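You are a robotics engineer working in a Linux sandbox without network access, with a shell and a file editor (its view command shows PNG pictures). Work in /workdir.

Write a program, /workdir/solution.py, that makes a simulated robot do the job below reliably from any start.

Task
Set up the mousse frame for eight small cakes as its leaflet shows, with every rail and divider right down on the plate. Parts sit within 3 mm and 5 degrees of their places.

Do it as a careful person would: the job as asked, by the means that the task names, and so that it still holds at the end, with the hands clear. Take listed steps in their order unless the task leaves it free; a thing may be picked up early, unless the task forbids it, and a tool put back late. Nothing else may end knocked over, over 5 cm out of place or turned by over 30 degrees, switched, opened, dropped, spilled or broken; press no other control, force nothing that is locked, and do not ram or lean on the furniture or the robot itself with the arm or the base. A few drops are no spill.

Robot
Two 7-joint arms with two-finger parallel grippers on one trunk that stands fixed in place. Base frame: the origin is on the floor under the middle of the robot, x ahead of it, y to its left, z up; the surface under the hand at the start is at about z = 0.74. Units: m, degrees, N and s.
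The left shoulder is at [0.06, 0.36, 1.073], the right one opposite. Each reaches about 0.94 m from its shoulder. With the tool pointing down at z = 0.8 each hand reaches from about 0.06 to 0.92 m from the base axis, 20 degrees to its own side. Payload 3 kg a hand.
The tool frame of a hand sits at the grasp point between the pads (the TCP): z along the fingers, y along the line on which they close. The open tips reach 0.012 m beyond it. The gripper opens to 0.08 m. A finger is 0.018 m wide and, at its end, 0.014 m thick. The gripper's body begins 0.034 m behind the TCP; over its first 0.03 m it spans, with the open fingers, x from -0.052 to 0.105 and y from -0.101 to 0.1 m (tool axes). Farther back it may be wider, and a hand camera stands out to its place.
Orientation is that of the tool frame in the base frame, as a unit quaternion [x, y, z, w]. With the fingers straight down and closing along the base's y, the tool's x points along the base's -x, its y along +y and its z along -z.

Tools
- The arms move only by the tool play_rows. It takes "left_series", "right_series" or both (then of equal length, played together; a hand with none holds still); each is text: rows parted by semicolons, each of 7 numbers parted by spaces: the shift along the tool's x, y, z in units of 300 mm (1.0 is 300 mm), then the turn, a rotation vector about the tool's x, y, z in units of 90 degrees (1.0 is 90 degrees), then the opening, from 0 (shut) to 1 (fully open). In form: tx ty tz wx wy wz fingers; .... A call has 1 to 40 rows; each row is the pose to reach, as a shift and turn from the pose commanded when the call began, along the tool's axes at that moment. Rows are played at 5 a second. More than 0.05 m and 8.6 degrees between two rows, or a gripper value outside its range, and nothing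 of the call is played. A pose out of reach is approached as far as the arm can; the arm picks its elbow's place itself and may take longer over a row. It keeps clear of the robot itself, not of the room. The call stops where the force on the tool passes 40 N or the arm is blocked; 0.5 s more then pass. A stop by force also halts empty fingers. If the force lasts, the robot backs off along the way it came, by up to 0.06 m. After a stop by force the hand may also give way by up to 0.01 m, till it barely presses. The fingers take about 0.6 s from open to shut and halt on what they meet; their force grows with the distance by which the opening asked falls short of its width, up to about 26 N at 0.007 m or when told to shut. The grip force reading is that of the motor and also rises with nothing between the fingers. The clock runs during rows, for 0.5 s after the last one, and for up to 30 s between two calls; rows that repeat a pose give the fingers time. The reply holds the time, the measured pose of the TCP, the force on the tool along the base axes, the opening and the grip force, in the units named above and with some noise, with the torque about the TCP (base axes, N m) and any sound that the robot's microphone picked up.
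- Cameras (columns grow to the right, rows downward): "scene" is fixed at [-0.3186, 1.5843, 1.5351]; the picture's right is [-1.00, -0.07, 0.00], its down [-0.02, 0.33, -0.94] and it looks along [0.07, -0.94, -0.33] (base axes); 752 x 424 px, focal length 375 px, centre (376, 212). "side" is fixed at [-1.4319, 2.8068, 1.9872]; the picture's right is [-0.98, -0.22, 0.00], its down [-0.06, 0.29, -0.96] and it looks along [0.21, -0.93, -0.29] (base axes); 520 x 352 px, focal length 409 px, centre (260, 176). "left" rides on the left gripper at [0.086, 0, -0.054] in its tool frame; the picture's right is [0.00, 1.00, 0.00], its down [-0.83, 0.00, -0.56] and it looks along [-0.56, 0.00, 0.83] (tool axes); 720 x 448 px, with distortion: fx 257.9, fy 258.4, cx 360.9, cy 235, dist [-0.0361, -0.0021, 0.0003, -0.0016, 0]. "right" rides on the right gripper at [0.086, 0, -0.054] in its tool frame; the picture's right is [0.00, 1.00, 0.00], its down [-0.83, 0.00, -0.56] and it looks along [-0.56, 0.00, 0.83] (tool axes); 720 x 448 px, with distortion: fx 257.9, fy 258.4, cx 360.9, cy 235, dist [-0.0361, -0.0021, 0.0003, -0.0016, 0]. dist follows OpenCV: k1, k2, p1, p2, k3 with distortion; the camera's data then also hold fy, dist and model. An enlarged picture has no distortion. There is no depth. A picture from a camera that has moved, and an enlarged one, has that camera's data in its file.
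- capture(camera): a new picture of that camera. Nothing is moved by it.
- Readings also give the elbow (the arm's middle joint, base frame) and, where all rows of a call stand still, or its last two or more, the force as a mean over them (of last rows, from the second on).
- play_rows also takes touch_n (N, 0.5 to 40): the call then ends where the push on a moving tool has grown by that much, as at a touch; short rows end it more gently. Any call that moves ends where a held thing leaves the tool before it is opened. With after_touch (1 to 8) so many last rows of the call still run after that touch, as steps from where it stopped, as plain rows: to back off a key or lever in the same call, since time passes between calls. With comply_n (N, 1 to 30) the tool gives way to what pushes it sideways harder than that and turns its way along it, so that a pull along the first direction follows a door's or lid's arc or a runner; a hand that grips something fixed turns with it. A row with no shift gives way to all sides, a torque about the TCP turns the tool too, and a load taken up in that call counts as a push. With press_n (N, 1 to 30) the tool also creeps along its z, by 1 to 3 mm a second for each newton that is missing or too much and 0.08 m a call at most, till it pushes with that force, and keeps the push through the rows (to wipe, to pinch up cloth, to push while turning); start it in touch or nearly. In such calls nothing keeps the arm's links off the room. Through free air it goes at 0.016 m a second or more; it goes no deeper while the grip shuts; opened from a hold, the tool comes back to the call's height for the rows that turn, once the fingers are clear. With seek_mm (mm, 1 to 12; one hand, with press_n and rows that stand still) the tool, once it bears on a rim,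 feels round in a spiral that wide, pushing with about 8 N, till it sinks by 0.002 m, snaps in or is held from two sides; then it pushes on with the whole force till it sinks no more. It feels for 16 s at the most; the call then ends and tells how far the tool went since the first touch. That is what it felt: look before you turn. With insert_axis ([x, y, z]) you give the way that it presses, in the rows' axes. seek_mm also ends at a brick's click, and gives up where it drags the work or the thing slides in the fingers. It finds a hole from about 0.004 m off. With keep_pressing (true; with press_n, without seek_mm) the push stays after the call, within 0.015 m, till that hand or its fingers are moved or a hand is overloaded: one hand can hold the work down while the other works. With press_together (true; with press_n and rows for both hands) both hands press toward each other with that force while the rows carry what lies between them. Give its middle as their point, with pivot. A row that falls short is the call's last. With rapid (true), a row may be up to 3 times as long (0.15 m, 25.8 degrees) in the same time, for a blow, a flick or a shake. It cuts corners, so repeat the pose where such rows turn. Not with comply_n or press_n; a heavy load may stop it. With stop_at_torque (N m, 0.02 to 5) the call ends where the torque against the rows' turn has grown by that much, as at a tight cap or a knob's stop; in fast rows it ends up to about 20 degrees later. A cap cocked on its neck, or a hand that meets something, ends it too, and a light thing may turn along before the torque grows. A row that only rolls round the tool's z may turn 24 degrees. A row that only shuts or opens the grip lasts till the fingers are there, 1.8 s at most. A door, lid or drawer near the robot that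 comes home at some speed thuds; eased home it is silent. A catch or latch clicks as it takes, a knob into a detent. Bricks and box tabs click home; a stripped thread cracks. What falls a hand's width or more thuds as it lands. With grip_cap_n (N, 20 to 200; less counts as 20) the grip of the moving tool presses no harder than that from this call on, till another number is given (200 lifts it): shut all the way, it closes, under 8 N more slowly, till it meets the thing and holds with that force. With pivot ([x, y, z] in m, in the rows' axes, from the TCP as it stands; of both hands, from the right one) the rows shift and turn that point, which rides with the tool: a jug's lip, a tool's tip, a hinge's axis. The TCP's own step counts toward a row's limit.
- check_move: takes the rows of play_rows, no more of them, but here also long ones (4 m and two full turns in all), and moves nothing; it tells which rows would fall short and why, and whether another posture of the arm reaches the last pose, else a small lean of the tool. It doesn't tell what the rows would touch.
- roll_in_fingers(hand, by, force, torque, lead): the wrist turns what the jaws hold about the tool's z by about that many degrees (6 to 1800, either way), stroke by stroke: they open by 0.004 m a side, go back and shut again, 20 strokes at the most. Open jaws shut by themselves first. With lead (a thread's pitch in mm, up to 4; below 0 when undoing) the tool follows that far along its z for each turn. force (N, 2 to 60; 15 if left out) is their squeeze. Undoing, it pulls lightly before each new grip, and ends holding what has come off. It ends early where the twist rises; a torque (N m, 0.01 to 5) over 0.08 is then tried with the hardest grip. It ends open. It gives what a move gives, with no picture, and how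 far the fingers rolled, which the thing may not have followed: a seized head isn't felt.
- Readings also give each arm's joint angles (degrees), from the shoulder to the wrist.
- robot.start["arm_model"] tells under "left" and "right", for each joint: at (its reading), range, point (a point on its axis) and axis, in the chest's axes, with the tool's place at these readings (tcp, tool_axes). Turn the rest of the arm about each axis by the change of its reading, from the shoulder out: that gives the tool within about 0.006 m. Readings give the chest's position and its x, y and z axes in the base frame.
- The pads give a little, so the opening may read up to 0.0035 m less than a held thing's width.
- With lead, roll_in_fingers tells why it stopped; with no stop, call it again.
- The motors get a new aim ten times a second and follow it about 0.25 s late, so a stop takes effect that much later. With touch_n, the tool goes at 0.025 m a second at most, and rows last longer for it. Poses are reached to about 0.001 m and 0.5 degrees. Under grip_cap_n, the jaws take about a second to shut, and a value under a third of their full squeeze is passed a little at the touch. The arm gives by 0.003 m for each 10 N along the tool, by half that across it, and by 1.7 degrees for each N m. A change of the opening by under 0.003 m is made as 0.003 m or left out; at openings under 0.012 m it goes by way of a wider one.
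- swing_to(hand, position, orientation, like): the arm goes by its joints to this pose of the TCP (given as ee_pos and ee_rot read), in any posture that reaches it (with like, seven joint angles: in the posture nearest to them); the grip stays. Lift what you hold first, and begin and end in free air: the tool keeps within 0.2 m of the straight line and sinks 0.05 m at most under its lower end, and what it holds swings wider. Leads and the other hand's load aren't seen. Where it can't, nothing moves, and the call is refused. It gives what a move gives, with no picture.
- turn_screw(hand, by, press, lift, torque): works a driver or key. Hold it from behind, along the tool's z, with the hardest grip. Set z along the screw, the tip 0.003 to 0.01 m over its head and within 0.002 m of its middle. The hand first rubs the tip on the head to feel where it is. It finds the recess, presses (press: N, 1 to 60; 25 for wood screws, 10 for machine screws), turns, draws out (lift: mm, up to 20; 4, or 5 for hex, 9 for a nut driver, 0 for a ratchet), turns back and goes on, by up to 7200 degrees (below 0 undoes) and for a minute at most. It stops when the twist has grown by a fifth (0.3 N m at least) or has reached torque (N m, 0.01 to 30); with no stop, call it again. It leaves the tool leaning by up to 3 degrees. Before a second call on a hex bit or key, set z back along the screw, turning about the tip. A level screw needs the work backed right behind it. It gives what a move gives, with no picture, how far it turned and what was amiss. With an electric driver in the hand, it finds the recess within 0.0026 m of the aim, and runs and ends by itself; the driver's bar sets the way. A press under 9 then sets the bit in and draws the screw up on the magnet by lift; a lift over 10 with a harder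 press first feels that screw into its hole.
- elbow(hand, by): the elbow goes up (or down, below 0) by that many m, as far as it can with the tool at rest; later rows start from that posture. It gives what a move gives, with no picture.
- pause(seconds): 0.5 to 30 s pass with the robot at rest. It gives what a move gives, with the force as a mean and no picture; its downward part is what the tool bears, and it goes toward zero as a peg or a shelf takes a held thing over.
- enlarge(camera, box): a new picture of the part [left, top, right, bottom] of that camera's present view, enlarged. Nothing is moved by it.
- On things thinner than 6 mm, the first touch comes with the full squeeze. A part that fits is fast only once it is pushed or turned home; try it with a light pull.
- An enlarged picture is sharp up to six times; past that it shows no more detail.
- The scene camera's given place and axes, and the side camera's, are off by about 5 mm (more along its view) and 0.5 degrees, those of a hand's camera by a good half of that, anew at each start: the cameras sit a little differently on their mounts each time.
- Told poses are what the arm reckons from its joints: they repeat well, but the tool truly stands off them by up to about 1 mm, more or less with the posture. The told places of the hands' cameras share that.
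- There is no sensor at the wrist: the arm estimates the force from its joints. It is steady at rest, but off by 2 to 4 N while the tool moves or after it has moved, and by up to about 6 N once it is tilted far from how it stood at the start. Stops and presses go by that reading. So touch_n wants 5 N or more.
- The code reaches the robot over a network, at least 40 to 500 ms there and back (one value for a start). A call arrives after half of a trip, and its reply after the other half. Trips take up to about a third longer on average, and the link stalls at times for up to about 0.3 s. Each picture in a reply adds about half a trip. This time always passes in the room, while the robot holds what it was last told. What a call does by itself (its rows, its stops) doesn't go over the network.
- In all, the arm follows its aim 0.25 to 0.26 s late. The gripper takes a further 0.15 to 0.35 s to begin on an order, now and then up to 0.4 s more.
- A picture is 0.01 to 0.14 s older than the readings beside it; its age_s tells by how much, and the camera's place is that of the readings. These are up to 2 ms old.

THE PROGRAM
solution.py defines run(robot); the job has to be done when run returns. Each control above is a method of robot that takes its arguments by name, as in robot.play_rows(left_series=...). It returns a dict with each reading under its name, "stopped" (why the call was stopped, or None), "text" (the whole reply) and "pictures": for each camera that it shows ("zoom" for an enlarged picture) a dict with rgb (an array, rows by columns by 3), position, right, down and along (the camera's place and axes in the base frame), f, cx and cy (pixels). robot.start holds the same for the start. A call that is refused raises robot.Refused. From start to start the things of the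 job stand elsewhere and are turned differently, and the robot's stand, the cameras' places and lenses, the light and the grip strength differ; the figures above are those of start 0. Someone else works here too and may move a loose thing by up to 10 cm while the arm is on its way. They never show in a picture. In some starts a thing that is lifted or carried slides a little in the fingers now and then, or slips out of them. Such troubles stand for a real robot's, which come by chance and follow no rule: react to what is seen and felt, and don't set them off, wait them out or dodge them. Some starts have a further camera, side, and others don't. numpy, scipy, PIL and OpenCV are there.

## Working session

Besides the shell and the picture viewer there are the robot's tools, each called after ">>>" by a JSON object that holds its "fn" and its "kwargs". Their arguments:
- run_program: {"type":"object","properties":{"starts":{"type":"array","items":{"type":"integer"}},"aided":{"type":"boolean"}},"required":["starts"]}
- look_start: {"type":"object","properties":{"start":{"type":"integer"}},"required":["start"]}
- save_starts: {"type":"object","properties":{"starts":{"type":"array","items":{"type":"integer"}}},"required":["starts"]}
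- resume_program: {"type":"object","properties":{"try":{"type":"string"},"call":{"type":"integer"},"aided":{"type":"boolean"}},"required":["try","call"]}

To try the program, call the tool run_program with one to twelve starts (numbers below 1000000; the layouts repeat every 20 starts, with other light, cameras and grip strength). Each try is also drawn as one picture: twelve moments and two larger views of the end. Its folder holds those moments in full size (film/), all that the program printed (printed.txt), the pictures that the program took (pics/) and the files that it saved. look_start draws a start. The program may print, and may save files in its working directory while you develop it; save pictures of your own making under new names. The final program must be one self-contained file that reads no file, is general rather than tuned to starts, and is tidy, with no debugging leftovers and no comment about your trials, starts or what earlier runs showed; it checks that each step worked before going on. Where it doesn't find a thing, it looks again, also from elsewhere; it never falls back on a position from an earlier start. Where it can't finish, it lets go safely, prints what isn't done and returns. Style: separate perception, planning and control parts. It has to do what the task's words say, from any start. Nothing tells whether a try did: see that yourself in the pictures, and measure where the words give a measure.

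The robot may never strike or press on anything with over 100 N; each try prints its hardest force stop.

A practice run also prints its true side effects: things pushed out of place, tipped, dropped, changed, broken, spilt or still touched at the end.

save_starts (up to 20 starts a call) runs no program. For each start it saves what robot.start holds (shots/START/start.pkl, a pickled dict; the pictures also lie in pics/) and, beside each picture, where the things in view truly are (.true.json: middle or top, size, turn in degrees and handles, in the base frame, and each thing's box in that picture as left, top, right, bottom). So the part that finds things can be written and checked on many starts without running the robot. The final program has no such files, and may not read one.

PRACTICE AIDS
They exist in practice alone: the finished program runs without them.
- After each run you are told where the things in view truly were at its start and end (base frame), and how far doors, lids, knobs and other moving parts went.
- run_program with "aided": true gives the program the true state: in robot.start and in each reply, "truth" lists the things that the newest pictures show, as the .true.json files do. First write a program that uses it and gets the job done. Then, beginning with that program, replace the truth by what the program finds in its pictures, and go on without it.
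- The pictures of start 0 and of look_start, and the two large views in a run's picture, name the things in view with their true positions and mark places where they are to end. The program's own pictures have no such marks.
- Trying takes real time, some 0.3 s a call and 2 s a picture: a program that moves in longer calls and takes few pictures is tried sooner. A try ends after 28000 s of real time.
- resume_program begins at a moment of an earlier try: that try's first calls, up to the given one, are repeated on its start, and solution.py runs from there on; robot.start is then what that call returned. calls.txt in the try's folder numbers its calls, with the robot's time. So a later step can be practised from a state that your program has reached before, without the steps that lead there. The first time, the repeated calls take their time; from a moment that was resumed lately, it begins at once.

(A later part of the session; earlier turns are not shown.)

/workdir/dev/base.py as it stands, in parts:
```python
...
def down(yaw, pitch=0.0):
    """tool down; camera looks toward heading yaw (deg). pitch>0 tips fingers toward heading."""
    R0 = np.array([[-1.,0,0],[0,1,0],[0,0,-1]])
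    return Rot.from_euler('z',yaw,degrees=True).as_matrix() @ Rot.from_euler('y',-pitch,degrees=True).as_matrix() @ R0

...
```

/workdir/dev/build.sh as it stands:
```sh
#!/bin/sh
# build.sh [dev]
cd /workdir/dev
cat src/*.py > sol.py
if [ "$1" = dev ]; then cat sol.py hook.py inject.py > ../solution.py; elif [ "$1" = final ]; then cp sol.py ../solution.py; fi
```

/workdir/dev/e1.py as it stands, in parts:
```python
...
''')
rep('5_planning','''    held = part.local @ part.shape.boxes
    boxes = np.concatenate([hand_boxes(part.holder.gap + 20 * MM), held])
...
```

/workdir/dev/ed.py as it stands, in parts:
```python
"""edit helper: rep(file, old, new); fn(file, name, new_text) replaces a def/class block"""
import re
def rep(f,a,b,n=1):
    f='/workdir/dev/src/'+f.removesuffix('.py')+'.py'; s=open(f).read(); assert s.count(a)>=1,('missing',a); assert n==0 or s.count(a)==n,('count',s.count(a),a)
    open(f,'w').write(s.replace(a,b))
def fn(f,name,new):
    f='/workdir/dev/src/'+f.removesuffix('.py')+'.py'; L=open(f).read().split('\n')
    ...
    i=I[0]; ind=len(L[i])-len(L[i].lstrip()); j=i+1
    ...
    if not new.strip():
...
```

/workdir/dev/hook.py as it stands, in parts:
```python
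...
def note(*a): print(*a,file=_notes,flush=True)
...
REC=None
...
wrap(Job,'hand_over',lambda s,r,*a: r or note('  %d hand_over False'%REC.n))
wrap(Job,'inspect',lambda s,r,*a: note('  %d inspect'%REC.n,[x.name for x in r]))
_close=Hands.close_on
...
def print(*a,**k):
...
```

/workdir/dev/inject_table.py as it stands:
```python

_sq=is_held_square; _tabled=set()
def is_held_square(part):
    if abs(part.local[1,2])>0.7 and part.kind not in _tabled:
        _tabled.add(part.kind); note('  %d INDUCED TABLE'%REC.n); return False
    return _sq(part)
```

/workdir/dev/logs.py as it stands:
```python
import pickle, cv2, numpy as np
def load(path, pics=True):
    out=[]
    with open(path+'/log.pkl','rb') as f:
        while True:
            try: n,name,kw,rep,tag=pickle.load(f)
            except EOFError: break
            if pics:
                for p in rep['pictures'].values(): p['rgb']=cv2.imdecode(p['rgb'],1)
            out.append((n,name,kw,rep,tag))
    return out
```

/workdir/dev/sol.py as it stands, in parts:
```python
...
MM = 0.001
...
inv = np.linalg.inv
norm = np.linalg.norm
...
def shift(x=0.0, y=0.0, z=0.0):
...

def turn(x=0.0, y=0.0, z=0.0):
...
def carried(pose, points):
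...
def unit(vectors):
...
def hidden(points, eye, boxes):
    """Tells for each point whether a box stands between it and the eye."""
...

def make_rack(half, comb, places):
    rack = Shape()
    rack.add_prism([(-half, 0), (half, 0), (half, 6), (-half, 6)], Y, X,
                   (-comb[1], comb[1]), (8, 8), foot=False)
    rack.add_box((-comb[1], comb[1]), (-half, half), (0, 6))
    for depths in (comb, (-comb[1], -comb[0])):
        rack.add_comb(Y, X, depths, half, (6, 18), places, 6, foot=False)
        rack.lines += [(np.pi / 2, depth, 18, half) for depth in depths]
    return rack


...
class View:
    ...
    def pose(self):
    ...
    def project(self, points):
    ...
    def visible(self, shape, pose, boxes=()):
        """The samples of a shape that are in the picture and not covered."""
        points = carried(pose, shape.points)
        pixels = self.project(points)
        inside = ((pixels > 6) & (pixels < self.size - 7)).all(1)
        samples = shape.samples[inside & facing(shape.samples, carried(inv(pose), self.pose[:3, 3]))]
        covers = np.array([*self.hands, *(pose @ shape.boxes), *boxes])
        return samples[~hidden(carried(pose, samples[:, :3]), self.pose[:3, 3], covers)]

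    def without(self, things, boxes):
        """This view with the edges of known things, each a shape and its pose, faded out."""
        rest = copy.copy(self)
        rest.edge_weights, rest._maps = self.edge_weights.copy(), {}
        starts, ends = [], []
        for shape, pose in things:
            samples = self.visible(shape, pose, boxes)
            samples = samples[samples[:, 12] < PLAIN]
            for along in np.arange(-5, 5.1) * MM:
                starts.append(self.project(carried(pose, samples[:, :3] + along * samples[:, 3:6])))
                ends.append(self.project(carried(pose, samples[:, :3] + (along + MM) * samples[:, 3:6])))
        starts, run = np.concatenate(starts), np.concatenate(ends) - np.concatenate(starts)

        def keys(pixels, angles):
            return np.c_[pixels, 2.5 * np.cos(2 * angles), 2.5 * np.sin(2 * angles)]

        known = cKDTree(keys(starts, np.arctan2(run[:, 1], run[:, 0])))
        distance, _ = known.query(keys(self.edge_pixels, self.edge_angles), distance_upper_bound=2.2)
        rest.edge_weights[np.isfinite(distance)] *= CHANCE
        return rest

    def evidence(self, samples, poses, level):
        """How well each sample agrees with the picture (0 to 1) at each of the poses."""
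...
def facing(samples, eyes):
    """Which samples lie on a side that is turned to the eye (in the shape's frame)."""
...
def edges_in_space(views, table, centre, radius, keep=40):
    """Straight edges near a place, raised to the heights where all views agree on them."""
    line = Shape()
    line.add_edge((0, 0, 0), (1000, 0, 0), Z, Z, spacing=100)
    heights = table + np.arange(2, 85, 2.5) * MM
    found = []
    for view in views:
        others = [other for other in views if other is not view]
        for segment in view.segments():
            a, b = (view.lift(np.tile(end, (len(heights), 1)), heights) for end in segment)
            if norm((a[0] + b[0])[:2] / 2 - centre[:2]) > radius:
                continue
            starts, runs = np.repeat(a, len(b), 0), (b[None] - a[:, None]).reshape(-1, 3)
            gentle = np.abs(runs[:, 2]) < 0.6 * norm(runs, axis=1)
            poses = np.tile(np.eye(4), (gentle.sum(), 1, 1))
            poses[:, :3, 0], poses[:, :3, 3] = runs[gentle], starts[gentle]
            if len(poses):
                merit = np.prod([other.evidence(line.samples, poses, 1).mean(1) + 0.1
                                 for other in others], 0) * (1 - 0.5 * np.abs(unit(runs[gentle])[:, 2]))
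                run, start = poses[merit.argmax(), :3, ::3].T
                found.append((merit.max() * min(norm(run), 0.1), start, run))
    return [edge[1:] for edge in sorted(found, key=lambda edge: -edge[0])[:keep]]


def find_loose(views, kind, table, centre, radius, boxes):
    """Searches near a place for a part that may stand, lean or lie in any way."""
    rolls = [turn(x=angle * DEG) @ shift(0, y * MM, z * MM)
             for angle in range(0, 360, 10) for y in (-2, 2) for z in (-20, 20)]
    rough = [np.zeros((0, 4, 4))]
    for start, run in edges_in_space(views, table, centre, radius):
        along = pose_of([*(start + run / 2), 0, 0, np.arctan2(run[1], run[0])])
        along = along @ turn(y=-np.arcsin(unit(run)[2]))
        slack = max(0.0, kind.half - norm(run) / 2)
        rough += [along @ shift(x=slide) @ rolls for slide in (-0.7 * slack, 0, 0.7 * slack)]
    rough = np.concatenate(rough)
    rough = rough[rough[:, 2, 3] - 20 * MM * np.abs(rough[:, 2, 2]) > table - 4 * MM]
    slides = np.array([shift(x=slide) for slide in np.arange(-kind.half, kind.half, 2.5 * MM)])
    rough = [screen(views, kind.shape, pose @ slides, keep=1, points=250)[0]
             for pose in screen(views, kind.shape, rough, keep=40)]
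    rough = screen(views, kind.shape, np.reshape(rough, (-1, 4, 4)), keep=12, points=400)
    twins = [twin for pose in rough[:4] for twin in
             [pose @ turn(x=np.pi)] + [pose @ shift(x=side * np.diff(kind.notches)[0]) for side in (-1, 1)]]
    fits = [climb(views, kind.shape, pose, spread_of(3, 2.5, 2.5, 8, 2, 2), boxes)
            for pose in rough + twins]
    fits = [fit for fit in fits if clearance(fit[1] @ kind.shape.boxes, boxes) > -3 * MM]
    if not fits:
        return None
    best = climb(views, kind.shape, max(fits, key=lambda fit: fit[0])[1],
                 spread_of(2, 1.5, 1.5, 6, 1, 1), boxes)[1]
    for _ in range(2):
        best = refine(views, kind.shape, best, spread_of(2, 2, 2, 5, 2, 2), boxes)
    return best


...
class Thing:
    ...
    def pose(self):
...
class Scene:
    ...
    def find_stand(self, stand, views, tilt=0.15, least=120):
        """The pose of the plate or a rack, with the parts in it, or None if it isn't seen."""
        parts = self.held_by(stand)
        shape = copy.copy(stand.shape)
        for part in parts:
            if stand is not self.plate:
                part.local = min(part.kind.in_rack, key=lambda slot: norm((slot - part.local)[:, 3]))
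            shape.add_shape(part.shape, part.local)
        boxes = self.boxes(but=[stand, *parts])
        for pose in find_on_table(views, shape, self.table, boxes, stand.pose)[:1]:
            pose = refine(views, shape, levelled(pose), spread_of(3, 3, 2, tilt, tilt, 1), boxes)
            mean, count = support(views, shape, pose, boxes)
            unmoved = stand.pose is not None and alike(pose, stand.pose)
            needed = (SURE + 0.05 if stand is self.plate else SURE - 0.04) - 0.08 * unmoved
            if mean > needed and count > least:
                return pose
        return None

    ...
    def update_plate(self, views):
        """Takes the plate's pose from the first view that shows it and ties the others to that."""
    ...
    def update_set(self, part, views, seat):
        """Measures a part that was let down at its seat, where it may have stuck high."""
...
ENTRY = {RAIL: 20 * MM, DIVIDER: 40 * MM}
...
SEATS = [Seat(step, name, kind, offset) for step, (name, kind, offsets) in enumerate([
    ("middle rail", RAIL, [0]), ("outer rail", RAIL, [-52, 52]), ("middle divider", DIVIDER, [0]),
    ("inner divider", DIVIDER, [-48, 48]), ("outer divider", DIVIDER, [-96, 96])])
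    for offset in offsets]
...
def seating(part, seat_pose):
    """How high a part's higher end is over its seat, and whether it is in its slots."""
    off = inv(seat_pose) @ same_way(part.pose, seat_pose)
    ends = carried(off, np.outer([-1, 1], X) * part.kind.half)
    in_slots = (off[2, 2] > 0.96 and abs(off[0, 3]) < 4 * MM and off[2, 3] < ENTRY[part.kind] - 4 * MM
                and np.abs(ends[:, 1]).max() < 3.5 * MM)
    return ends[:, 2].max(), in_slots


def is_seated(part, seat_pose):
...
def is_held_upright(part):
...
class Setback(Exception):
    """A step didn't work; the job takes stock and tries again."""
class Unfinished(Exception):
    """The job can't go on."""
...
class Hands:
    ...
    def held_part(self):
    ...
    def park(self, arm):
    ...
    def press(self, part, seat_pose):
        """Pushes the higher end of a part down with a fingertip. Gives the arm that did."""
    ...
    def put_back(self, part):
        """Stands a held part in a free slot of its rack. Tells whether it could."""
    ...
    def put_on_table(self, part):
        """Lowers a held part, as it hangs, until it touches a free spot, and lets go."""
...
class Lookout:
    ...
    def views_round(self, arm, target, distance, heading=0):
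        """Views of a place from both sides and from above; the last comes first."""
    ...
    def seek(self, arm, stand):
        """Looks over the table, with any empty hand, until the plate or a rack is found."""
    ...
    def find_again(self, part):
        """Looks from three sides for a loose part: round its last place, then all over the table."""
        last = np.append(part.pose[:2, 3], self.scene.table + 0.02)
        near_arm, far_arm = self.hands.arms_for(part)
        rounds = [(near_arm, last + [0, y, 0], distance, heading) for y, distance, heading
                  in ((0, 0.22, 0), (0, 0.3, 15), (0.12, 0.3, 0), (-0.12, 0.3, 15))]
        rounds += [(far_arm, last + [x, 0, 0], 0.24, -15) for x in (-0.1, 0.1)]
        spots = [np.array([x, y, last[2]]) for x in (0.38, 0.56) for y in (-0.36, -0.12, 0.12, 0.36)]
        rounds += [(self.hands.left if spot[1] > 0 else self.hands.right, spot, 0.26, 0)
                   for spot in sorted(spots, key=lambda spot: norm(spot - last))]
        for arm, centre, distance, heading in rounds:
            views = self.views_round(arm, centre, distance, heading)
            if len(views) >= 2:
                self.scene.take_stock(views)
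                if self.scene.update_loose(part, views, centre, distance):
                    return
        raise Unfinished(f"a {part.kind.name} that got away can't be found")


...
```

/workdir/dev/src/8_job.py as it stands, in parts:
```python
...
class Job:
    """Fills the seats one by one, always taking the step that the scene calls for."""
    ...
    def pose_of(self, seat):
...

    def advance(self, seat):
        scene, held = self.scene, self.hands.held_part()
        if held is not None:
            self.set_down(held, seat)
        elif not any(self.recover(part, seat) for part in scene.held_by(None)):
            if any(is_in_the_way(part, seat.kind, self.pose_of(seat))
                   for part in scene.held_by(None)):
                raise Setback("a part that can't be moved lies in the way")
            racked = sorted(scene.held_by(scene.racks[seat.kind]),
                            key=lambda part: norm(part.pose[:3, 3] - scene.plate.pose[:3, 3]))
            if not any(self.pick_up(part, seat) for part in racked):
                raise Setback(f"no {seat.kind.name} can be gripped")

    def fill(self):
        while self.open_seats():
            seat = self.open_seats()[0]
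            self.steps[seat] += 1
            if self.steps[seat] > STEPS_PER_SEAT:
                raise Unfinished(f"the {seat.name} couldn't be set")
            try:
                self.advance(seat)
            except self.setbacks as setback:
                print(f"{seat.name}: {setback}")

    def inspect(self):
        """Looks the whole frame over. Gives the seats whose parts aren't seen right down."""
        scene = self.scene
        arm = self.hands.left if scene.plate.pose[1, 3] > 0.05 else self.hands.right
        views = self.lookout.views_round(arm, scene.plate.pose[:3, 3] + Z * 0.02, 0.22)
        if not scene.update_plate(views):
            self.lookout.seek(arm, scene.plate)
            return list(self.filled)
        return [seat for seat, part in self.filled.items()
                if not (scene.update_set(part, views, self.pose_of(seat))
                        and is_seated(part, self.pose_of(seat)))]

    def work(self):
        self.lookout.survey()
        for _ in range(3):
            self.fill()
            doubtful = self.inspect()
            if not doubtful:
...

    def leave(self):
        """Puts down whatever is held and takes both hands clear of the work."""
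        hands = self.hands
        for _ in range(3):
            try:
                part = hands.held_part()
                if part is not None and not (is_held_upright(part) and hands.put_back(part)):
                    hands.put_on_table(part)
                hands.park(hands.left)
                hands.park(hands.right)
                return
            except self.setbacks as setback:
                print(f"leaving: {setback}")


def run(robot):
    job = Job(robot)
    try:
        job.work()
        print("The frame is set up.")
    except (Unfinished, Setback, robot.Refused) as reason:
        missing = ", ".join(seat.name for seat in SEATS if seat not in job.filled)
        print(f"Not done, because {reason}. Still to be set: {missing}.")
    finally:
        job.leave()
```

```bash
cd /workdir/dev; python - <<'E'
from ed import rep, fn
rep('3_perception','''        samples = shape.samples[inside & facing(shape.samples, carried(inv(pose), self.pose[:3, 3]))]
        covers = np.array([*self.hands, *(pose @ shape.boxes), *boxes])
        return samples[~hidden(carried(pose, samples[:, :3]), self.pose[:3, 3], covers)]
''','''        eye = self.pose[:3, 3]
        samples = shape.samples[inside & facing(shape.samples, carried(inv(pose), eye))]
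        covers = np.array([*self.hands, *(pose @ shape.boxes), *boxes])
        return samples[~hidden(carried(pose, samples[:, :3]), eye, covers)]
''')
rep('3_perception','''            for along in np.arange(-5, 5.1) * MM:
                starts.append(self.project(carried(pose, samples[:, :3] + along * samples[:, 3:6])))
                ends.append(self.project(carried(pose, samples[:, :3] + (along + MM) * samples[:, 3:6])))
''','''            dots = [self.project(carried(pose, samples[:, :3] + along * samples[:, 3:6]))
                    for along in np.arange(-5, 7) * MM]
            starts += dots[:-1]
            ends += dots[1:]
''')
rep('3_perception','''        distance, _ = known.query(keys(self.edge_pixels, self.edge_angles), distance_upper_bound=2.2)
''','''        distance, _ = known.query(keys(self.edge_pixels, self.edge_angles),
                                  distance_upper_bound=2.2)
''')
rep('3_perception','''                merit = np.prod([other.evidence(line.samples, poses, 1).mean(1) + 0.1
                                 for other in others], 0) * (1 - 0.5 * np.abs(unit(runs[gentle])[:, 2]))
''','''                merit = np.prod([other.evidence(line.samples, poses, 1).mean(1) + 0.1
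                                 for other in others], 0)
                merit = merit * (1 - 0.5 * np.abs(unit(runs[gentle])[:, 2]))
''')
rep('3_perception','''    twins = [twin for pose in rough[:4] for twin in
             [pose @ turn(x=np.pi)] + [pose @ shift(x=side * np.diff(kind.notches)[0]) for side in (-1, 1)]]
''','''    pitch = kind.notches[1] - kind.notches[0]
    twins = [pose @ change for pose in rough[:4]
             for change in (turn(x=np.pi), shift(x=-pitch), shift(x=pitch))]
''')
rep('4_scene','''                part.local = min(part.kind.in_rack, key=lambda slot: norm((slot - part.local)[:, 3]))
''','''                slots = np.array(part.kind.in_rack)
                part.local = slots[np.abs(slots[:, 1, 3] - part.local[1, 3]).argmin()]
''')
rep('5_planning','''    in_slots = (off[2, 2] > 0.96 and abs(off[0, 3]) < 4 * MM and off[2, 3] < ENTRY[part.kind] - 4 * MM
                and np.abs(ends[:, 1]).max() < 3.5 * MM)
''','''    in_slots = (off[2, 2] > 0.96 and off[2, 3] < ENTRY[part.kind] - 4 * MM
                and abs(off[0, 3]) < 4 * MM and np.abs(ends[:, 1]).max() < 3.5 * MM)
''')
rep('7_lookout','for a loose part: round its last place, then all over the table.','for a loose part: round its last place, then everywhere.')
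rep('7_lookout','''        spots = [np.array([x, y, last[2]]) for x in (0.38, 0.56) for y in (-0.36, -0.12, 0.12, 0.36)]
''','''        spots = np.array(list(itertools.product((0.38, 0.56), (-0.36, -0.12, 0.12, 0.36), last[2:])))
'''.replace('spots = np.array(list(itertools.product((0.38, 0.56), (-0.36, -0.12, 0.12, 0.36), last[2:])))','spots = [np.array([x, y, last[2]])\n                 for x in (0.38, 0.56) for y in (-0.36, -0.12, 0.12, 0.36)]'))
rep('2_models','''def make_rack(half, comb, places):
''','''def make_rack(half, comb, places):
    """A drying rack: x along its parts, origin on the table under its middle."""
''')
rep('8_job','''    def advance(self, seat):
''','''    def advance(self, seat):
        """One step towards filling a seat: a held part comes first, then a loose one."""
''')
rep('8_job','''    def fill(self):
''','''    def fill(self):
        """Works at the first open seat, step by step, until none is left."""
''')
fn('8_job','inspect','''
    def inspect(self):
        """Looks the whole frame over, and presses any part that isn't seen right down."""
        scene = self.scene
        arm = self.hands.left if scene.plate.pose[1, 3] > 0.05 else self.hands.right
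        views = self.lookout.views_round(arm, scene.plate.pose[:3, 3] + Z * 0.02, 0.22)
        if not scene.update_plate(views):
            self.lookout.seek(arm, scene.plate)
            raise Setback("the plate was not where it had been")
        doubtful = [seat for seat, part in self.filled.items()
                    if not (scene.update_set(part, views, self.pose_of(seat))
                            and is_seated(part, self.pose_of(seat)))]
        for seat in doubtful:
            self.hands.press(self.filled[seat], self.pose_of(seat))
        if doubtful:
            raise Setback(f"the {doubtful[0].name} isn't seen right down on the plate")
''')
fn('8_job','work','''
    def persist(self, step, tries=3):
        """Repeats a step until it goes through without a setback."""
        for _ in range(tries):
            try:
                return step()
            except self.setbacks as setback:
                reason = str(setback)
                print(f"{step.__name__}: {reason}")
        raise Unfinished(reason)

    def work(self):
        self.persist(self.lookout.survey)
        self.fill()
        self.persist(self.inspect)
''')
fn('8_job','leave','''
    def leave(self):
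        """Puts down whatever is held and takes both hands clear of the work."""
        hands, part = self.hands, self.hands.held_part()
        if part is not None and not (is_held_upright(part) and hands.put_back(part)):
            hands.put_on_table(part)
        hands.park(hands.left)
        hands.park(hands.right)
''')
fn('8_job','run','''
def run(robot):
    job = Job(robot)
    try:
        job.work()
        print("The frame is set up.")
    except Unfinished as reason:
        missing = ", ".join(seat.name for seat in SEATS if seat not in job.filled)
        print(f"Not done, because {reason}. Left undone: {missing or 'the last check'}.")
    finally:
        with contextlib.suppress(Unfinished):
            job.persist(job.leave)
''')
s=open('hook.py').read()
s=s.replace("note('  %d inspect'%REC.n,[x.name for x in r]))","note('  %d inspect []'%REC.n))")
open('hook.py','w').write(s)
E
cat inject_drop.py inject_table.py > inject.py; ./build.sh dev; awk 'length>100 {print FILENAME":"FNR": "$0}' src/*.py; sed -n '/def make_room/,$p' src/8_job.py
```

```text
    def make_room(self, loose):
        """Undoes the last step, to free a part that fell into the frame. Tells whether it could."""
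        for seat in seats_to_clear(loose, self.filled):
            part = self.filled[seat]
            try:
                if self.pick_up(part, seat):
                    return self.hands.put_back(part) or self.hands.put_on_table(part)
            finally:
                if part.holder is not self.scene.plate:
                    del self.filled[seat]
        return False

    def advance(self, seat):
        """One step towards filling a seat: a held part comes first, then a loose one."""
        scene, held = self.scene, self.hands.held_part()
        if held is not None:
            self.set_down(held, seat)
        elif not any(self.recover(part, seat) for part in scene.held_by(None)):
            if any(is_in_the_way(part, seat.kind, self.pose_of(seat))
                   for part in scene.held_by(None)):
                raise Setback("a part that can't be moved lies in the way")
            racked = sorted(scene.held_by(scene.racks[seat.kind]),
                            key=lambda part: norm(part.pose[:3, 3] - scene.plate.pose[:3, 3]))
            if not any(self.pick_up(part, seat) for part in racked):
                raise Setback(f"no {seat.kind.name} can be gripped")

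    def fill(self):
        """Works at the first open seat, step by step, until none is left."""
        while self.open_seats():
            seat = self.open_seats()[0]
            self.steps[seat] += 1
            if self.steps[seat] > STEPS_PER_SEAT:
                raise Unfinished(f"the {seat.name} couldn't be set")
            try:
                self.advance(seat)
            except self.setbacks as setback:
                print(f"{seat.name}: {setback}")

    def inspect(self):
        """Looks the whole frame over, and presses any part that isn't seen right down."""
        scene = self.scene
        arm = self.hands.left if scene.plate.pose[1, 3] > 0.05 else self.hands.right
        views = self.lookout.views_round(arm, scene.plate.pose[:3, 3] + Z * 0.02, 0.22)
        if not scene.update_plate(views):
            self.lookout.seek(arm, scene.plate)
            raise Setback("the plate was not where it had been")
        doubtful = [seat for seat, part in self.filled.items()
                    if not (scene.update_set(part, views, self.pose_of(seat))
                            and is_seated(part, self.pose_of(seat)))]
        for seat in doubtful:
            self.hands.press(self.filled[seat], self.pose_of(seat))
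        if doubtful:
            raise Setback(f"the {doubtful[0].name} isn't seen right down on the plate")

    def persist(self, step, tries=3):
        """Repeats a step until it goes through without a setback."""
        for _ in range(tries):
            try:
                return step()
            except self.setbacks as setback:
                reason = str(setback)
                print(f"{step.__name__}: {reason}")
        raise Unfinished(reason)

    def work(self):
        self.persist(self.lookout.survey)
        self.fill()
        self.persist(self.inspect)

    def leave(self):
        """Puts down whatever is held and takes both hands clear of the work."""
        hands, part = self.hands, self.hands.held_part()
        if part is not None and not (is_held_upright(part) and hands.put_back(part)):
            hands.put_on_table(part)
        hands.park(hands.left)
        hands.park(hands.right)


def run(robot):
    job = Job(robot)
    try:
        job.work()
        print("The frame is set up.")
    except Unfinished as reason:
        missing = ", ".join(seat.name for seat in SEATS if seat not in job.filled)
        print(f"Not done, because {reason}. Left undone: {missing or 'the last check'}.")
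    finally:
        with contextlib.suppress(Unfinished):
            job.persist(job.leave)
```

>>> {"fn": "run_program", "kwargs": {"starts": [51,52,53,54,55,56], "aided": true}}

```text
start 51: the program ran to its end; ended at 877 s after 514 calls; force stops 0; side effects: none; picture: runs/020_start51/film.png
truly, at the start (base frame, m): mousse frame plate middle [0.493, 0.064, 0.754], turned -15.0 degrees; long silver rail middle [0.52, 0.345, 0.766], turned 1.0 degrees; long silver rail middle [0.521, 0.309, 0.766], turned 1.0 degrees; long silver rail middle [0.522, 0.273, 0.766], turned 1.0 degrees; teal divider middle [0.571, -0.115, 0.766], turned -35.0 degrees; teal divider middle [0.55, -0.145, 0.766], turned -35.0 degrees; teal divider middle [0.53, -0.174, 0.766], turned -35.0 degrees; teal divider middle [0.509, -0.204, 0.766], turned -35.0 degrees; teal divider middle [0.489, -0.234, 0.766], turned -35.0 degrees; short drying rack middle [0.53, -0.174, 0.749], turned -125.0 degrees; frame leaflet middle [0.82, -0.025, 0.873], turned -93.0 degrees; long drying rack middle [0.521, 0.309, 0.749], turned -89.0 degrees; red knob middle [0.59, -0.5, 0.754], turned 90.0 degrees; blue bridge bar middle [0.525, -0.48, 0.744], turned -90.0 degrees; strainer disc middle [0.41, -0.5, 0.752], turned -90.0 degrees
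truly, at the end (base frame, m): mousse frame plate middle [0.493, 0.064, 0.754], turned -15.0 degrees; long silver rail middle [0.507, 0.114, 0.769], turned -15.0 degrees; long silver rail middle [0.48, 0.013, 0.769], turned -15.0 degrees; long silver rail middle [0.493, 0.064, 0.769], turned -15.0 degrees; teal divider middle [0.493, 0.064, 0.769], turned 75.0 degrees; teal divider middle [0.447, 0.076, 0.769], turned 75.0 degrees; teal divider middle [0.539, 0.051, 0.769], turned 75.0 degrees; teal divider middle [0.4, 0.089, 0.769], turned -105.0 degrees; teal divider middle [0.586, 0.038, 0.769], turned -105.0 degrees; blue bridge bar middle [0.525, -0.48, 0.744], turned -90.0 degrees; strainer disc middle [0.41, -0.5, 0.752], turned -90.0 degrees; long drying rack middle [0.521, 0.31, 0.749], turned -89.0 degrees; red knob middle [0.59, -0.5, 0.754], turned 90.0 degrees; glaze depositor middle [0.455, -0.69, 0.842], turned -90.0 degrees; short drying rack middle [0.529, -0.175, 0.749], turned -125.0 degrees
The frame is set up.

start 52: the program ran to its end; ended at 702 s after 470 calls; force stops 0; side effects: none; picture: runs/020_start52/film.png
truly, at the start (base frame, m): mousse frame plate middle [0.584, 0.058, 0.754], turned 51.0 degrees; long silver rail middle [0.494, 0.356, 0.766], turned 30.0 degrees; long silver rail middle [0.512, 0.325, 0.766], turned 30.0 degrees; long silver rail middle [0.53, 0.294, 0.766], turned 30.0 degrees; teal divider middle [0.657, -0.14, 0.766], turned -6.0 degrees; teal divider middle [0.654, -0.176, 0.766], turned -6.0 degrees; teal divider middle [0.65, -0.212, 0.766], turned -6.0 degrees; teal divider middle [0.647, -0.247, 0.766], turned -6.0 degrees; teal divider middle [0.643, -0.283, 0.766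], turned -6.0 degrees; long drying rack middle [0.512, 0.325, 0.749], turned -60.0 degrees; frame leaflet middle [0.881, 0.154, 0.873], turned -87.0 degrees; short drying rack middle [0.65, -0.212, 0.749], turned -96.0 degrees; blue bridge bar middle [0.575, -0.48, 0.744], turned -90.0 degrees; red knob middle [0.64, -0.5, 0.754], turned 90.0 degrees; strainer disc middle [0.46, -0.5, 0.752], turned -90.0 degrees
truly, at the end (base frame, m): mousse frame plate middle [0.584, 0.058, 0.754], turned 51.0 degrees; long silver rail middle [0.544, 0.091, 0.769], turned 51.0 degrees; long silver rail middle [0.624, 0.025, 0.769], turned -129.0 degrees; long silver rail middle [0.584, 0.058, 0.769], turned 51.0 degrees; teal divider middle [0.584, 0.058, 0.769], turned -39.0 degrees; teal divider middle [0.614, 0.095, 0.769], turned -39.0 degrees; teal divider middle [0.554, 0.021, 0.769], turned -39.0 degrees; teal divider middle [0.644, 0.133, 0.769], turned -39.0 degrees; teal divider middle [0.523, -0.017, 0.769], turned -39.0 degrees; long drying rack middle [0.512, 0.325, 0.749], turned -60.0 degrees; strainer disc middle [0.46, -0.5, 0.752], turned -90.0 degrees; blue bridge bar middle [0.575, -0.48, 0.744], turned -90.0 degrees; red knob middle [0.64, -0.5, 0.754], turned 90.0 degrees; glaze depositor middle [0.505, -0.69, 0.842], turned -90.0 degrees; short drying rack middle [0.65, -0.212, 0.749], turned -96.0 degrees
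The frame is set up.

start 53: the program ran to its end; ended at 891 s after 567 calls; force stops 0; side effects: none; picture: runs/020_start53/film.png
truly, at the start (base frame, m): mousse frame plate middle [0.461, -0.038, 0.754], turned -41.0 degrees; long silver rail middle [0.519, 0.275, 0.766], turned 20.0 degrees; long silver rail middle [0.532, 0.241, 0.766], turned 20.0 degrees; long silver rail middle [0.544, 0.207, 0.766], turned 20.0 degrees; teal divider middle [0.466, -0.23, 0.766], turned 9.0 degrees; teal divider middle [0.471, -0.265, 0.766], turned 9.0 degrees; teal divider middle [0.477, -0.301, 0.766], turned 9.0 degrees; teal divider middle [0.483, -0.336, 0.766], turned 9.0 degrees; teal divider middle [0.488, -0.372, 0.766], turned 9.0 degrees; short drying rack middle [0.477, -0.301, 0.749], turned -81.0 degrees; frame leaflet middle [0.776, 0.064, 0.873], turned -90.0 degrees; long drying rack middle [0.532, 0.241, 0.749], turned -70.0 degrees; blue bridge bar middle [0.525, -0.58, 0.744], turned -90.0 degrees; strainer disc middle [0.41, -0.6, 0.752], turned -90.0 degrees; red knob middle [0.59, -0.6, 0.754], turned 90.0 degrees
truly, at the end (base frame, m): mousse frame plate middle [0.461, -0.038, 0.754], turned -41.0 degrees; long silver rail middle [0.495, 0.001, 0.769], turned -41.0 degrees; long silver rail middle [0.427, -0.078, 0.769], turned -41.0 degrees; long silver rail middle [0.461, -0.039, 0.769], turned -41.0 degrees; teal divider middle [0.461, -0.039, 0.769], turned 49.0 degrees; teal divider middle [0.425, -0.007, 0.769], turned 48.0 degrees; teal divider middle [0.497, -0.07, 0.769], turned 49.0 degrees; teal divider middle [0.389, 0.025, 0.769], turned 49.0 degrees; teal divider middle [0.533, -0.103, 0.769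], turned 49.0 degrees; short drying rack middle [0.477, -0.299, 0.749], turned -81.0 degrees; long drying rack middle [0.531, 0.244, 0.749], turned -70.0 degrees; blue bridge bar middle [0.525, -0.58, 0.744], turned -90.0 degrees; strainer disc middle [0.41, -0.6, 0.752], turned -90.0 degrees; red knob middle [0.59, -0.6, 0.754], turned 90.0 degrees
The frame is set up.

start 54: the program ran to its end; ended at 1075 s after 568 calls; force stops 0; side effects: none; picture: runs/020_start54/film.png
truly, at the start (base frame, m): mousse frame plate middle [0.484, 0.022, 0.754], turned 176.0 degrees; long silver rail middle [0.548, 0.269, 0.766], turned 9.0 degrees; long silver rail middle [0.554, 0.233, 0.766], turned 9.0 degrees; long silver rail middle [0.559, 0.198, 0.766], turned 9.0 degrees; teal divider middle [0.534, -0.205, 0.766], turned -2.0 degrees; teal divider middle [0.532, -0.241, 0.766], turned -2.0 degrees; teal divider middle [0.531, -0.277, 0.766], turned -2.0 degrees; teal divider middle [0.529, -0.313, 0.766], turned -2.0 degrees; teal divider middle [0.528, -0.349, 0.766], turned -2.0 degrees; short drying rack middle [0.531, -0.277, 0.749], turned -92.0 degrees; red knob middle [0.59, -0.55, 0.754], turned 90.0 degrees; blue bridge bar middle [0.525, -0.53, 0.744], turned -90.0 degrees; strainer disc middle [0.41, -0.55, 0.752], turned -90.0 degrees; long drying rack middle [0.554, 0.233, 0.749], turned -81.0 degrees; frame leaflet middle [0.837, -0.012, 0.873], turned -90.0 degrees; glaze depositor middle [0.455, -0.74, 0.842], turned -90.0 degrees
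truly, at the end (base frame, m): mousse frame plate middle [0.484, 0.022, 0.754], turned 176.0 degrees; long silver rail middle [0.487, 0.074, 0.769], turned -4.0 degrees; long silver rail middle [0.48, -0.03, 0.769], turned -4.0 degrees; long silver rail middle [0.483, 0.022, 0.769], turned -4.0 degrees; teal divider middle [0.483, 0.022, 0.769], turned -94.0 degrees; teal divider middle [0.435, 0.026, 0.769], turned 86.0 degrees; teal divider middle [0.532, 0.019, 0.769], turned 86.0 degrees; teal divider middle [0.387, 0.029, 0.769], turned -94.0 degrees; teal divider middle [0.579, 0.015, 0.769], turned 86.0 degrees; short drying rack middle [0.531, -0.277, 0.749], turned -92.0 degrees; blue bridge bar middle [0.525, -0.53, 0.744], turned -90.0 degrees; strainer disc middle [0.41, -0.55, 0.752], turned -90.0 degrees; red knob middle [0.59, -0.55, 0.754], turned 90.0 degrees; long drying rack middle [0.554, 0.233, 0.749], turned -81.0 degrees; glaze depositor middle [0.455, -0.74, 0.842], turned -90.0 degrees
The frame is set up.

start 55: the program ran to its end; ended at 859 s after 483 calls; force stops 1, the hardest at 40 N; side effects: none; picture: runs/020_start55/film.png
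truly, at the start (base frame, m): mousse frame plate middle [0.46, 0.059, 0.754], turned 163.0 degrees; long silver rail middle [0.495, 0.374, 0.766], turned -14.0 degrees; long silver rail middle [0.487, 0.339, 0.766], turned -14.0 degrees; long silver rail middle [0.478, 0.304, 0.766], turned -14.0 degrees; teal divider middle [0.498, -0.186, 0.766], turned -34.0 degrees; teal divider middle [0.478, -0.216, 0.766], turned -34.0 degrees; teal divider middle [0.459, -0.246, 0.766], turned -34.0 degrees; teal divider middle [0.439, -0.276, 0.766], turned -34.0 degrees; teal divider middle [0.419, -0.306, 0.766], turned -34.0 degrees; long drying rack middle [0.487, 0.339, 0.749], turned -104.0 degrees; red knob middle [0.54, -0.5, 0.754], turned 90.0 degrees; short drying rack middle [0.459, -0.246, 0.749], turned -124.0 degrees; blue bridge bar middle [0.475, -0.48, 0.744], turned -90.0 degrees; frame leaflet middle [0.757, 0.007, 0.873], turned -81.0 degrees; strainer disc middle [0.36, -0.5, 0.752], turned -90.0 degrees; depositor leaflet middle [0.764, -0.69, 0.873], turned -90.0 degrees
truly, at the end (base frame, m): mousse frame plate middle [0.46, 0.06, 0.754], turned 163.0 degrees; long silver rail middle [0.475, 0.109, 0.769], turned -17.0 degrees; long silver rail middle [0.445, 0.01, 0.769], turned -17.0 degrees; long silver rail middle [0.46, 0.059, 0.769], turned -17.0 degrees; teal divider middle [0.46, 0.059, 0.769], turned 73.0 degrees; teal divider middle [0.414, 0.074, 0.769], turned 73.0 degrees; teal divider middle [0.506, 0.045, 0.769], turned 73.0 degrees; teal divider middle [0.368, 0.088, 0.769], turned -107.0 degrees; teal divider middle [0.551, 0.03, 0.769], turned 73.0 degrees; long drying rack middle [0.487, 0.339, 0.749], turned -104.0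 degrees; blue bridge bar middle [0.475, -0.48, 0.744], turned -90.0 degrees; red knob middle [0.54, -0.5, 0.754], turned 90.0 degrees; strainer disc middle [0.36, -0.5, 0.752], turned -90.0 degrees; short drying rack middle [0.459, -0.245, 0.749], turned -124.0 degrees; glaze depositor middle [0.405, -0.69, 0.842], turned -90.0 degrees
The frame is set up.

start 56: the program ran to its end; ended at 1075 s after 571 calls; force stops 2, the hardest at 40 N; side effects: none; picture: runs/020_start56/film.png
truly, at the start (base frame, m): mousse frame plate middle [0.433, 0.012, 0.754], turned 39.0 degrees; long silver rail middle [0.506, 0.313, 0.766], turned -18.0 degrees; long silver rail middle [0.494, 0.279, 0.766], turned -18.0 degrees; long silver rail middle [0.483, 0.244, 0.766], turned -18.0 degrees; teal divider middle [0.415, -0.214, 0.766], turned -33.0 degrees; teal divider middle [0.395, -0.244, 0.766], turned -33.0 degrees; teal divider middle [0.376, -0.274, 0.766], turned -33.0 degrees; teal divider middle [0.356, -0.304, 0.766], turned -33.0 degrees; teal divider middle [0.336, -0.334, 0.766], turned -33.0 degrees; short drying rack middle [0.376, -0.274, 0.749], turned -123.0 degrees; frame leaflet middle [0.764, 0.119, 0.873], turned -99.0 degrees; blue bridge bar middle [0.475, -0.53, 0.744], turned -90.0 degrees; red knob middle [0.54, -0.55, 0.754], turned 90.0 degrees; long drying rack middle [0.494, 0.279, 0.749], turned -108.0 degrees; strainer disc middle [0.36, -0.55, 0.752], turned -90.0 degrees
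truly, at the end (base frame, m): mousse frame plate middle [0.433, 0.012, 0.754], turned 39.0 degrees; long silver rail middle [0.401, 0.053, 0.769], turned 39.0 degrees; long silver rail middle [0.466, -0.028, 0.769], turned 39.0 degrees; long silver rail middle [0.433, 0.012, 0.769], turned 39.0 degrees; teal divider middle [0.433, 0.012, 0.769], turned -51.0 degrees; teal divider middle [0.47, 0.042, 0.769], turned -51.0 degrees; teal divider middle [0.396, -0.018, 0.769], turned -51.0 degrees; teal divider middle [0.508, 0.072, 0.769], turned 129.0 degrees; teal divider middle [0.359, -0.048, 0.769], turned -51.0 degrees; long drying rack middle [0.494, 0.279, 0.749], turned -108.0 degrees; blue bridge bar middle [0.475, -0.53, 0.744], turned -90.0 degrees; short drying rack middle [0.376, -0.274, 0.749], turned -124.0 degrees; red knob middle [0.54, -0.55, 0.754], turned 90.0 degrees; strainer disc middle [0.36, -0.55, 0.752], turned -90.0 degrees; glaze depositor middle [0.405, -0.74, 0.842], turned -90.0 degrees
The frame is set up.
```

```bash
cd /workdir/dev; for s in 55 56; do grep -B4 -A3 "passed its limit" ../runs/020_start$s/notes.txt | cut -c1-130; for n in $(grep "passed its limit" ../runs/020_start$s/notes.txt | awk '{print $1}'); do python t9.py 020_start$s $((n-3)) $((n+3)) | cut -c1-200; done; done; grep -h -E ">>|REFUSED|False" ../runs/020_*/notes.txt | grep -v -E "slipped|stand rack|part False" | sed 's/^ *[0-9]* //' | cut -c1-70 | sed 's/loose False.*/loose False/; s/>> [a-z]* [a-z]*: />> /' | sort | uniq -c | sort -rn
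```

```text
  111 grip left pinch [-58.0 10.0 0.0 -90.0 -0.0 0.0] open 50 head -15
  114 stop 8 (left hand): the force on the tool changed by as much as w
  116 INDUCED TABLE
  120 stop 12 (left hand): the force on the tool changed by as much as 
  121 stop 1 (left hand): the force on the tool passed its limit at 40 
  123 put_on_table True
  136 loose True 0.69/834 [351.0 237.4 741.6] yaw 0 tilt 90 T[0.0 0.4 -0.4] tilt 90
  139 there False 0.16/255 T[-48.0 37.4 -0.4] tilt 90
118 play left 7 {} [0.293 0.236 0.832] [-29 -28  81 174  70  29 -17] [ 1.  1. -4.] 0.0391  
119 play left 3 {} [0.294 0.236 0.766] [-70 -29 124 165  96  23 -38] [-1. -0. -1.] 0.0391  
120 play left 14 {'touch_n': 8} [0.293 0.236 0.753] [-72 -33 127 164 100  26 -41] [-2. -1. -2.] 0.0391  row 12 (left hand): the force on the tool changed by as much as was asked; the  
121 play left 1 {} [0.293 0.236 0.753] [-72 -33 127 164 100  26 -41] [ 1. -0.  0.] 0.0421  row 1 (left hand): the force on the tool passed its limit at 40 N (the readings 
122 play left 1 {} [0.293 0.237 0.752] [-72 -33 127 164 100  26 -41] [ 1. -0.  1.] 0.0549  
123 play left 6 {} [0.294 0.236 0.88 ] [-26 -65  79 174  76  67 -19] [ 1.  0. -0.] 0.0549  
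  63 loose True 0.66/834 [446.9 70.6 764.1] yaw -164 tilt 92 T[0.9 -0.4 0.1] tilt 93
  67 grip left pinch [58.0 -5.0 -0.0 -0.0 127.3 -127.3] open 50 head 16
  70 stop 7 (left hand): the force on the tool changed by as much as w
  72 INDUCED TABLE
  76 stop 12 (left hand): the force on the tool passed its limit at 40
  79 put_on_table True
  92 part False 0.83/21 T[0.3 -5.5 -3.0] tilt 0
  92 part False 0.84/32 T[0.2 -5.5 -3.0] tilt 0
--
  183 grip left pinch [58.0 -5.0 1.2 -0.0 110.9 -141.8] open 49 head 5
  186 stop 7 (left hand): the force on the tool changed by as much as w
  195 held False 0.34/278 [-57.5 0.0 5.9 -90.0 -0.1 -0.1] T[0.1 -0.2 0.0] tilt 31
  196 hand_over False
  201 stop 13 (left hand): the force on the tool passed its limit at 40
  204 put_on_table True
  217 part False 0.81/23 T[-0.1 -2.3 -1.4] tilt 0
  217 part False 0.87/33 T[-0.2 -2.3 -1.4] tilt 0
74 play left 9 {} [0.265 0.188 0.832] [-16 -24  78 174  64  26  -2] [ 1.  1. -2.] 0.0394  
75 play left 3 {} [0.265 0.189 0.767] [-74 -21 137 165  91  14 -26] [ 1.  0. -1.] 0.0394  
76 play left 15 {'touch_n': 8} [0.265 0.188 0.752] [-75 -26 139 162  98  16 -32] [-1.  1. -0.] 0.0394  row 12 (left hand): the force on the tool passed its limit at 40 N (the reading 
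77 play left 1 {} [0.265 0.188 0.752] [-75 -26 139 162  98  16 -32] [-0.  2. -0.] 0.0424  
78 play left 1 {} [0.265 0.188 0.752] [-75 -26 139 162  98  16 -32] [-0.  2. -0.] 0.0555  
198 play right 9 {} [ 0.45 -0.4   1.06] [ -4 -27  -2 147   0  60  -5] [ 1.  1. -0.] 0.0796  
199 play left 11 {} [0.264 0.184 0.83 ] [-15 -21  76 174  62  23   0] [ 1.  0. -2.] 0.0385  
200 play left 3 {} [0.265 0.184 0.766] [-54 -32 121 165  95  27 -24] [-0.  1. -0.] 0.0385  
201 play left 15 {'touch_n': 8} [0.264 0.184 0.752] [-56 -36 125 163 100  29 -27] [-1.  1. -1.] 0.0385  row 13 (left hand): the force on the tool passed its limit at 40 N (the reading 
202 play left 1 {} [0.264 0.184 0.752] [-56 -36 125 163 100  29 -27] [-0.  1. -1.] 0.0415  
203 play left 1 {} [0.264 0.184 0.752] [-56 -36 125 163 100  29 -27] [-0.  1. -1.] 0.0546  
      6 >> The frame is set up.
      4 loose False
      2 pick_up False
      2 >> the right arm was stopped on its way
      1 there False 0.16/255 T[-48.0 37.4 -0.4] tilt 90
      1 let_down False
      1 held False 0.34/278 [-57.5 0.0 5.9 -90.0 -0.1 -0.1] T[0.1 -0.2 0.0] ti
      1 hand_over False
      1 REFUSED swing_to it found no way there; nothing moved
      1 >> the rail was not where it had been
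      1 >> the rack was not where it had been
      1 >> the outer rail isn't down in its place
```

```bash
cd /workdir/dev; grep -B5 -A3 -E "arm was stopped|rack was not|isn't down" ../runs/020_*/notes.txt | sed 's/..\/runs\/020_start//; s/\/notes.txt//' | cut -c1-140
```

```text
53-cal left [1.9 3.0 5.2 -2.7 1.6 -1.1] table 0.7399
53-40 middle rail
53-  54 INDUCED DROP 2/9
53-54 >> middle rail: the rail slipped out of the fingers
53-  63 loose True 0.74/744 [511.6 129.2 742.3] yaw 175 tilt 90 T[0.6 0.2 0.3] tilt 90
53:67 >> middle rail: the right arm was stopped on its way
53-  79 loose True 0.68/844 [511.4 129.0 742.1] yaw 175 tilt 90 T[0.4 0.0 0.1] tilt 90
53-  85 grip right pinch [-58.0 10.0 0.0 0.0 127.3 127.3] open 50 head -5
53-  88 stop 8 (right hand): the force on the tool changed by as much as 
--
53-  181 press 
53-  183 set True 0.70/416 [-0.3 1.0 10.9 -0.1 5.1 -0.7] h 21.6 T[1.2 0.4 -0.0] tilt 5
53-  187 stop 13 (left hand): the force on the tool changed by as much as 
53-  188 press 
53-  190 set True 0.70/416 [-0.5 1.1 10.9 -0.5 5.1 -0.7] h 21.6 T[1.2 0.8 -0.2] tilt 5
53:190 >> outer rail: the outer rail isn't down in its place
53-  199 loose True 0.53/732 [427.1 -78.4 779.5] yaw 138 tilt 5 T[1.1 0.6 -0.5] tilt 5
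53-  203 grip left faces [-0.0 -0.0 2.0 0.0 0.1 180.0] open 16 head -42
53-  211 held True 0.67/222 [-0.5 0.4 0.2 -0.5 -0.1 0.2] T[0.8 1.2 0.7] tilt 0
--
54-  315 held True 0.63/208 [24.8 -0.2 -0.7 91.6 -0.9 0.1] T[-0.1 0.6 1.0] tilt 45
54-  322 take_over 
54-  328 held True 0.70/211 [-32.7 0.6 4.2 0.2 0.4 0.1] T[-0.7 0.3 -1.5] tilt 0
54-  335 set True 0.80/221 [-0.3 0.1 0.1 -0.3 0.0 0.0] h 0.1 T[-0.5 0.4 -1.2] tilt 0
54-335 inner divider
54:340 >> inner divider: the rack was not where it had been
54-  354 left hand would fall short: row 5, 6 (row 5: joint 2, 4 at its end (1 is at the shoulder); short by 0.042 m an
54-  355 left hand would fall short: row 4, 5 (row 4: joint 2, 4 at its end (1 is at the shoulder); short by 0.077 m an
54-  359 held True 0.71/201 [-1.0 -0.1 8.4 0.0 -0.1 0.1] T[-0.3 0.8 1.5] tilt 0
--
56-  483 loose True 0.64/440 [508.2 72.8 787.2] yaw -49 tilt 29 T[0.2 -1.2 -0.8] tilt 30
56-  489 grip right faces [-13.6 -0.0 9.0 5.1 -0.0 -0.0] open 18 head -50
56-  500 held True 0.74/222 [-13.2 -0.6 10.7 -0.2 2.8 0.1] T[0.6 -0.6 1.0] tilt 3
56-  507 set True 0.79/206 [0.1 0.4 1.0 0.0 -0.0 -0.0] h 1.0 T[0.2 -0.6 1.5] tilt 0
56-507 outer divider
56:514 >> outer divider: the right arm was stopped on its way
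56-  530 INDUCED DROP 6/10
56-530 >> outer divider: the divider slipped out of the fingers
56-  541 loose True 0.76/325 [352.4 -124.7 761.1] yaw 134 tilt 0 T[0.4 -0.7 1.1] tilt 0
```

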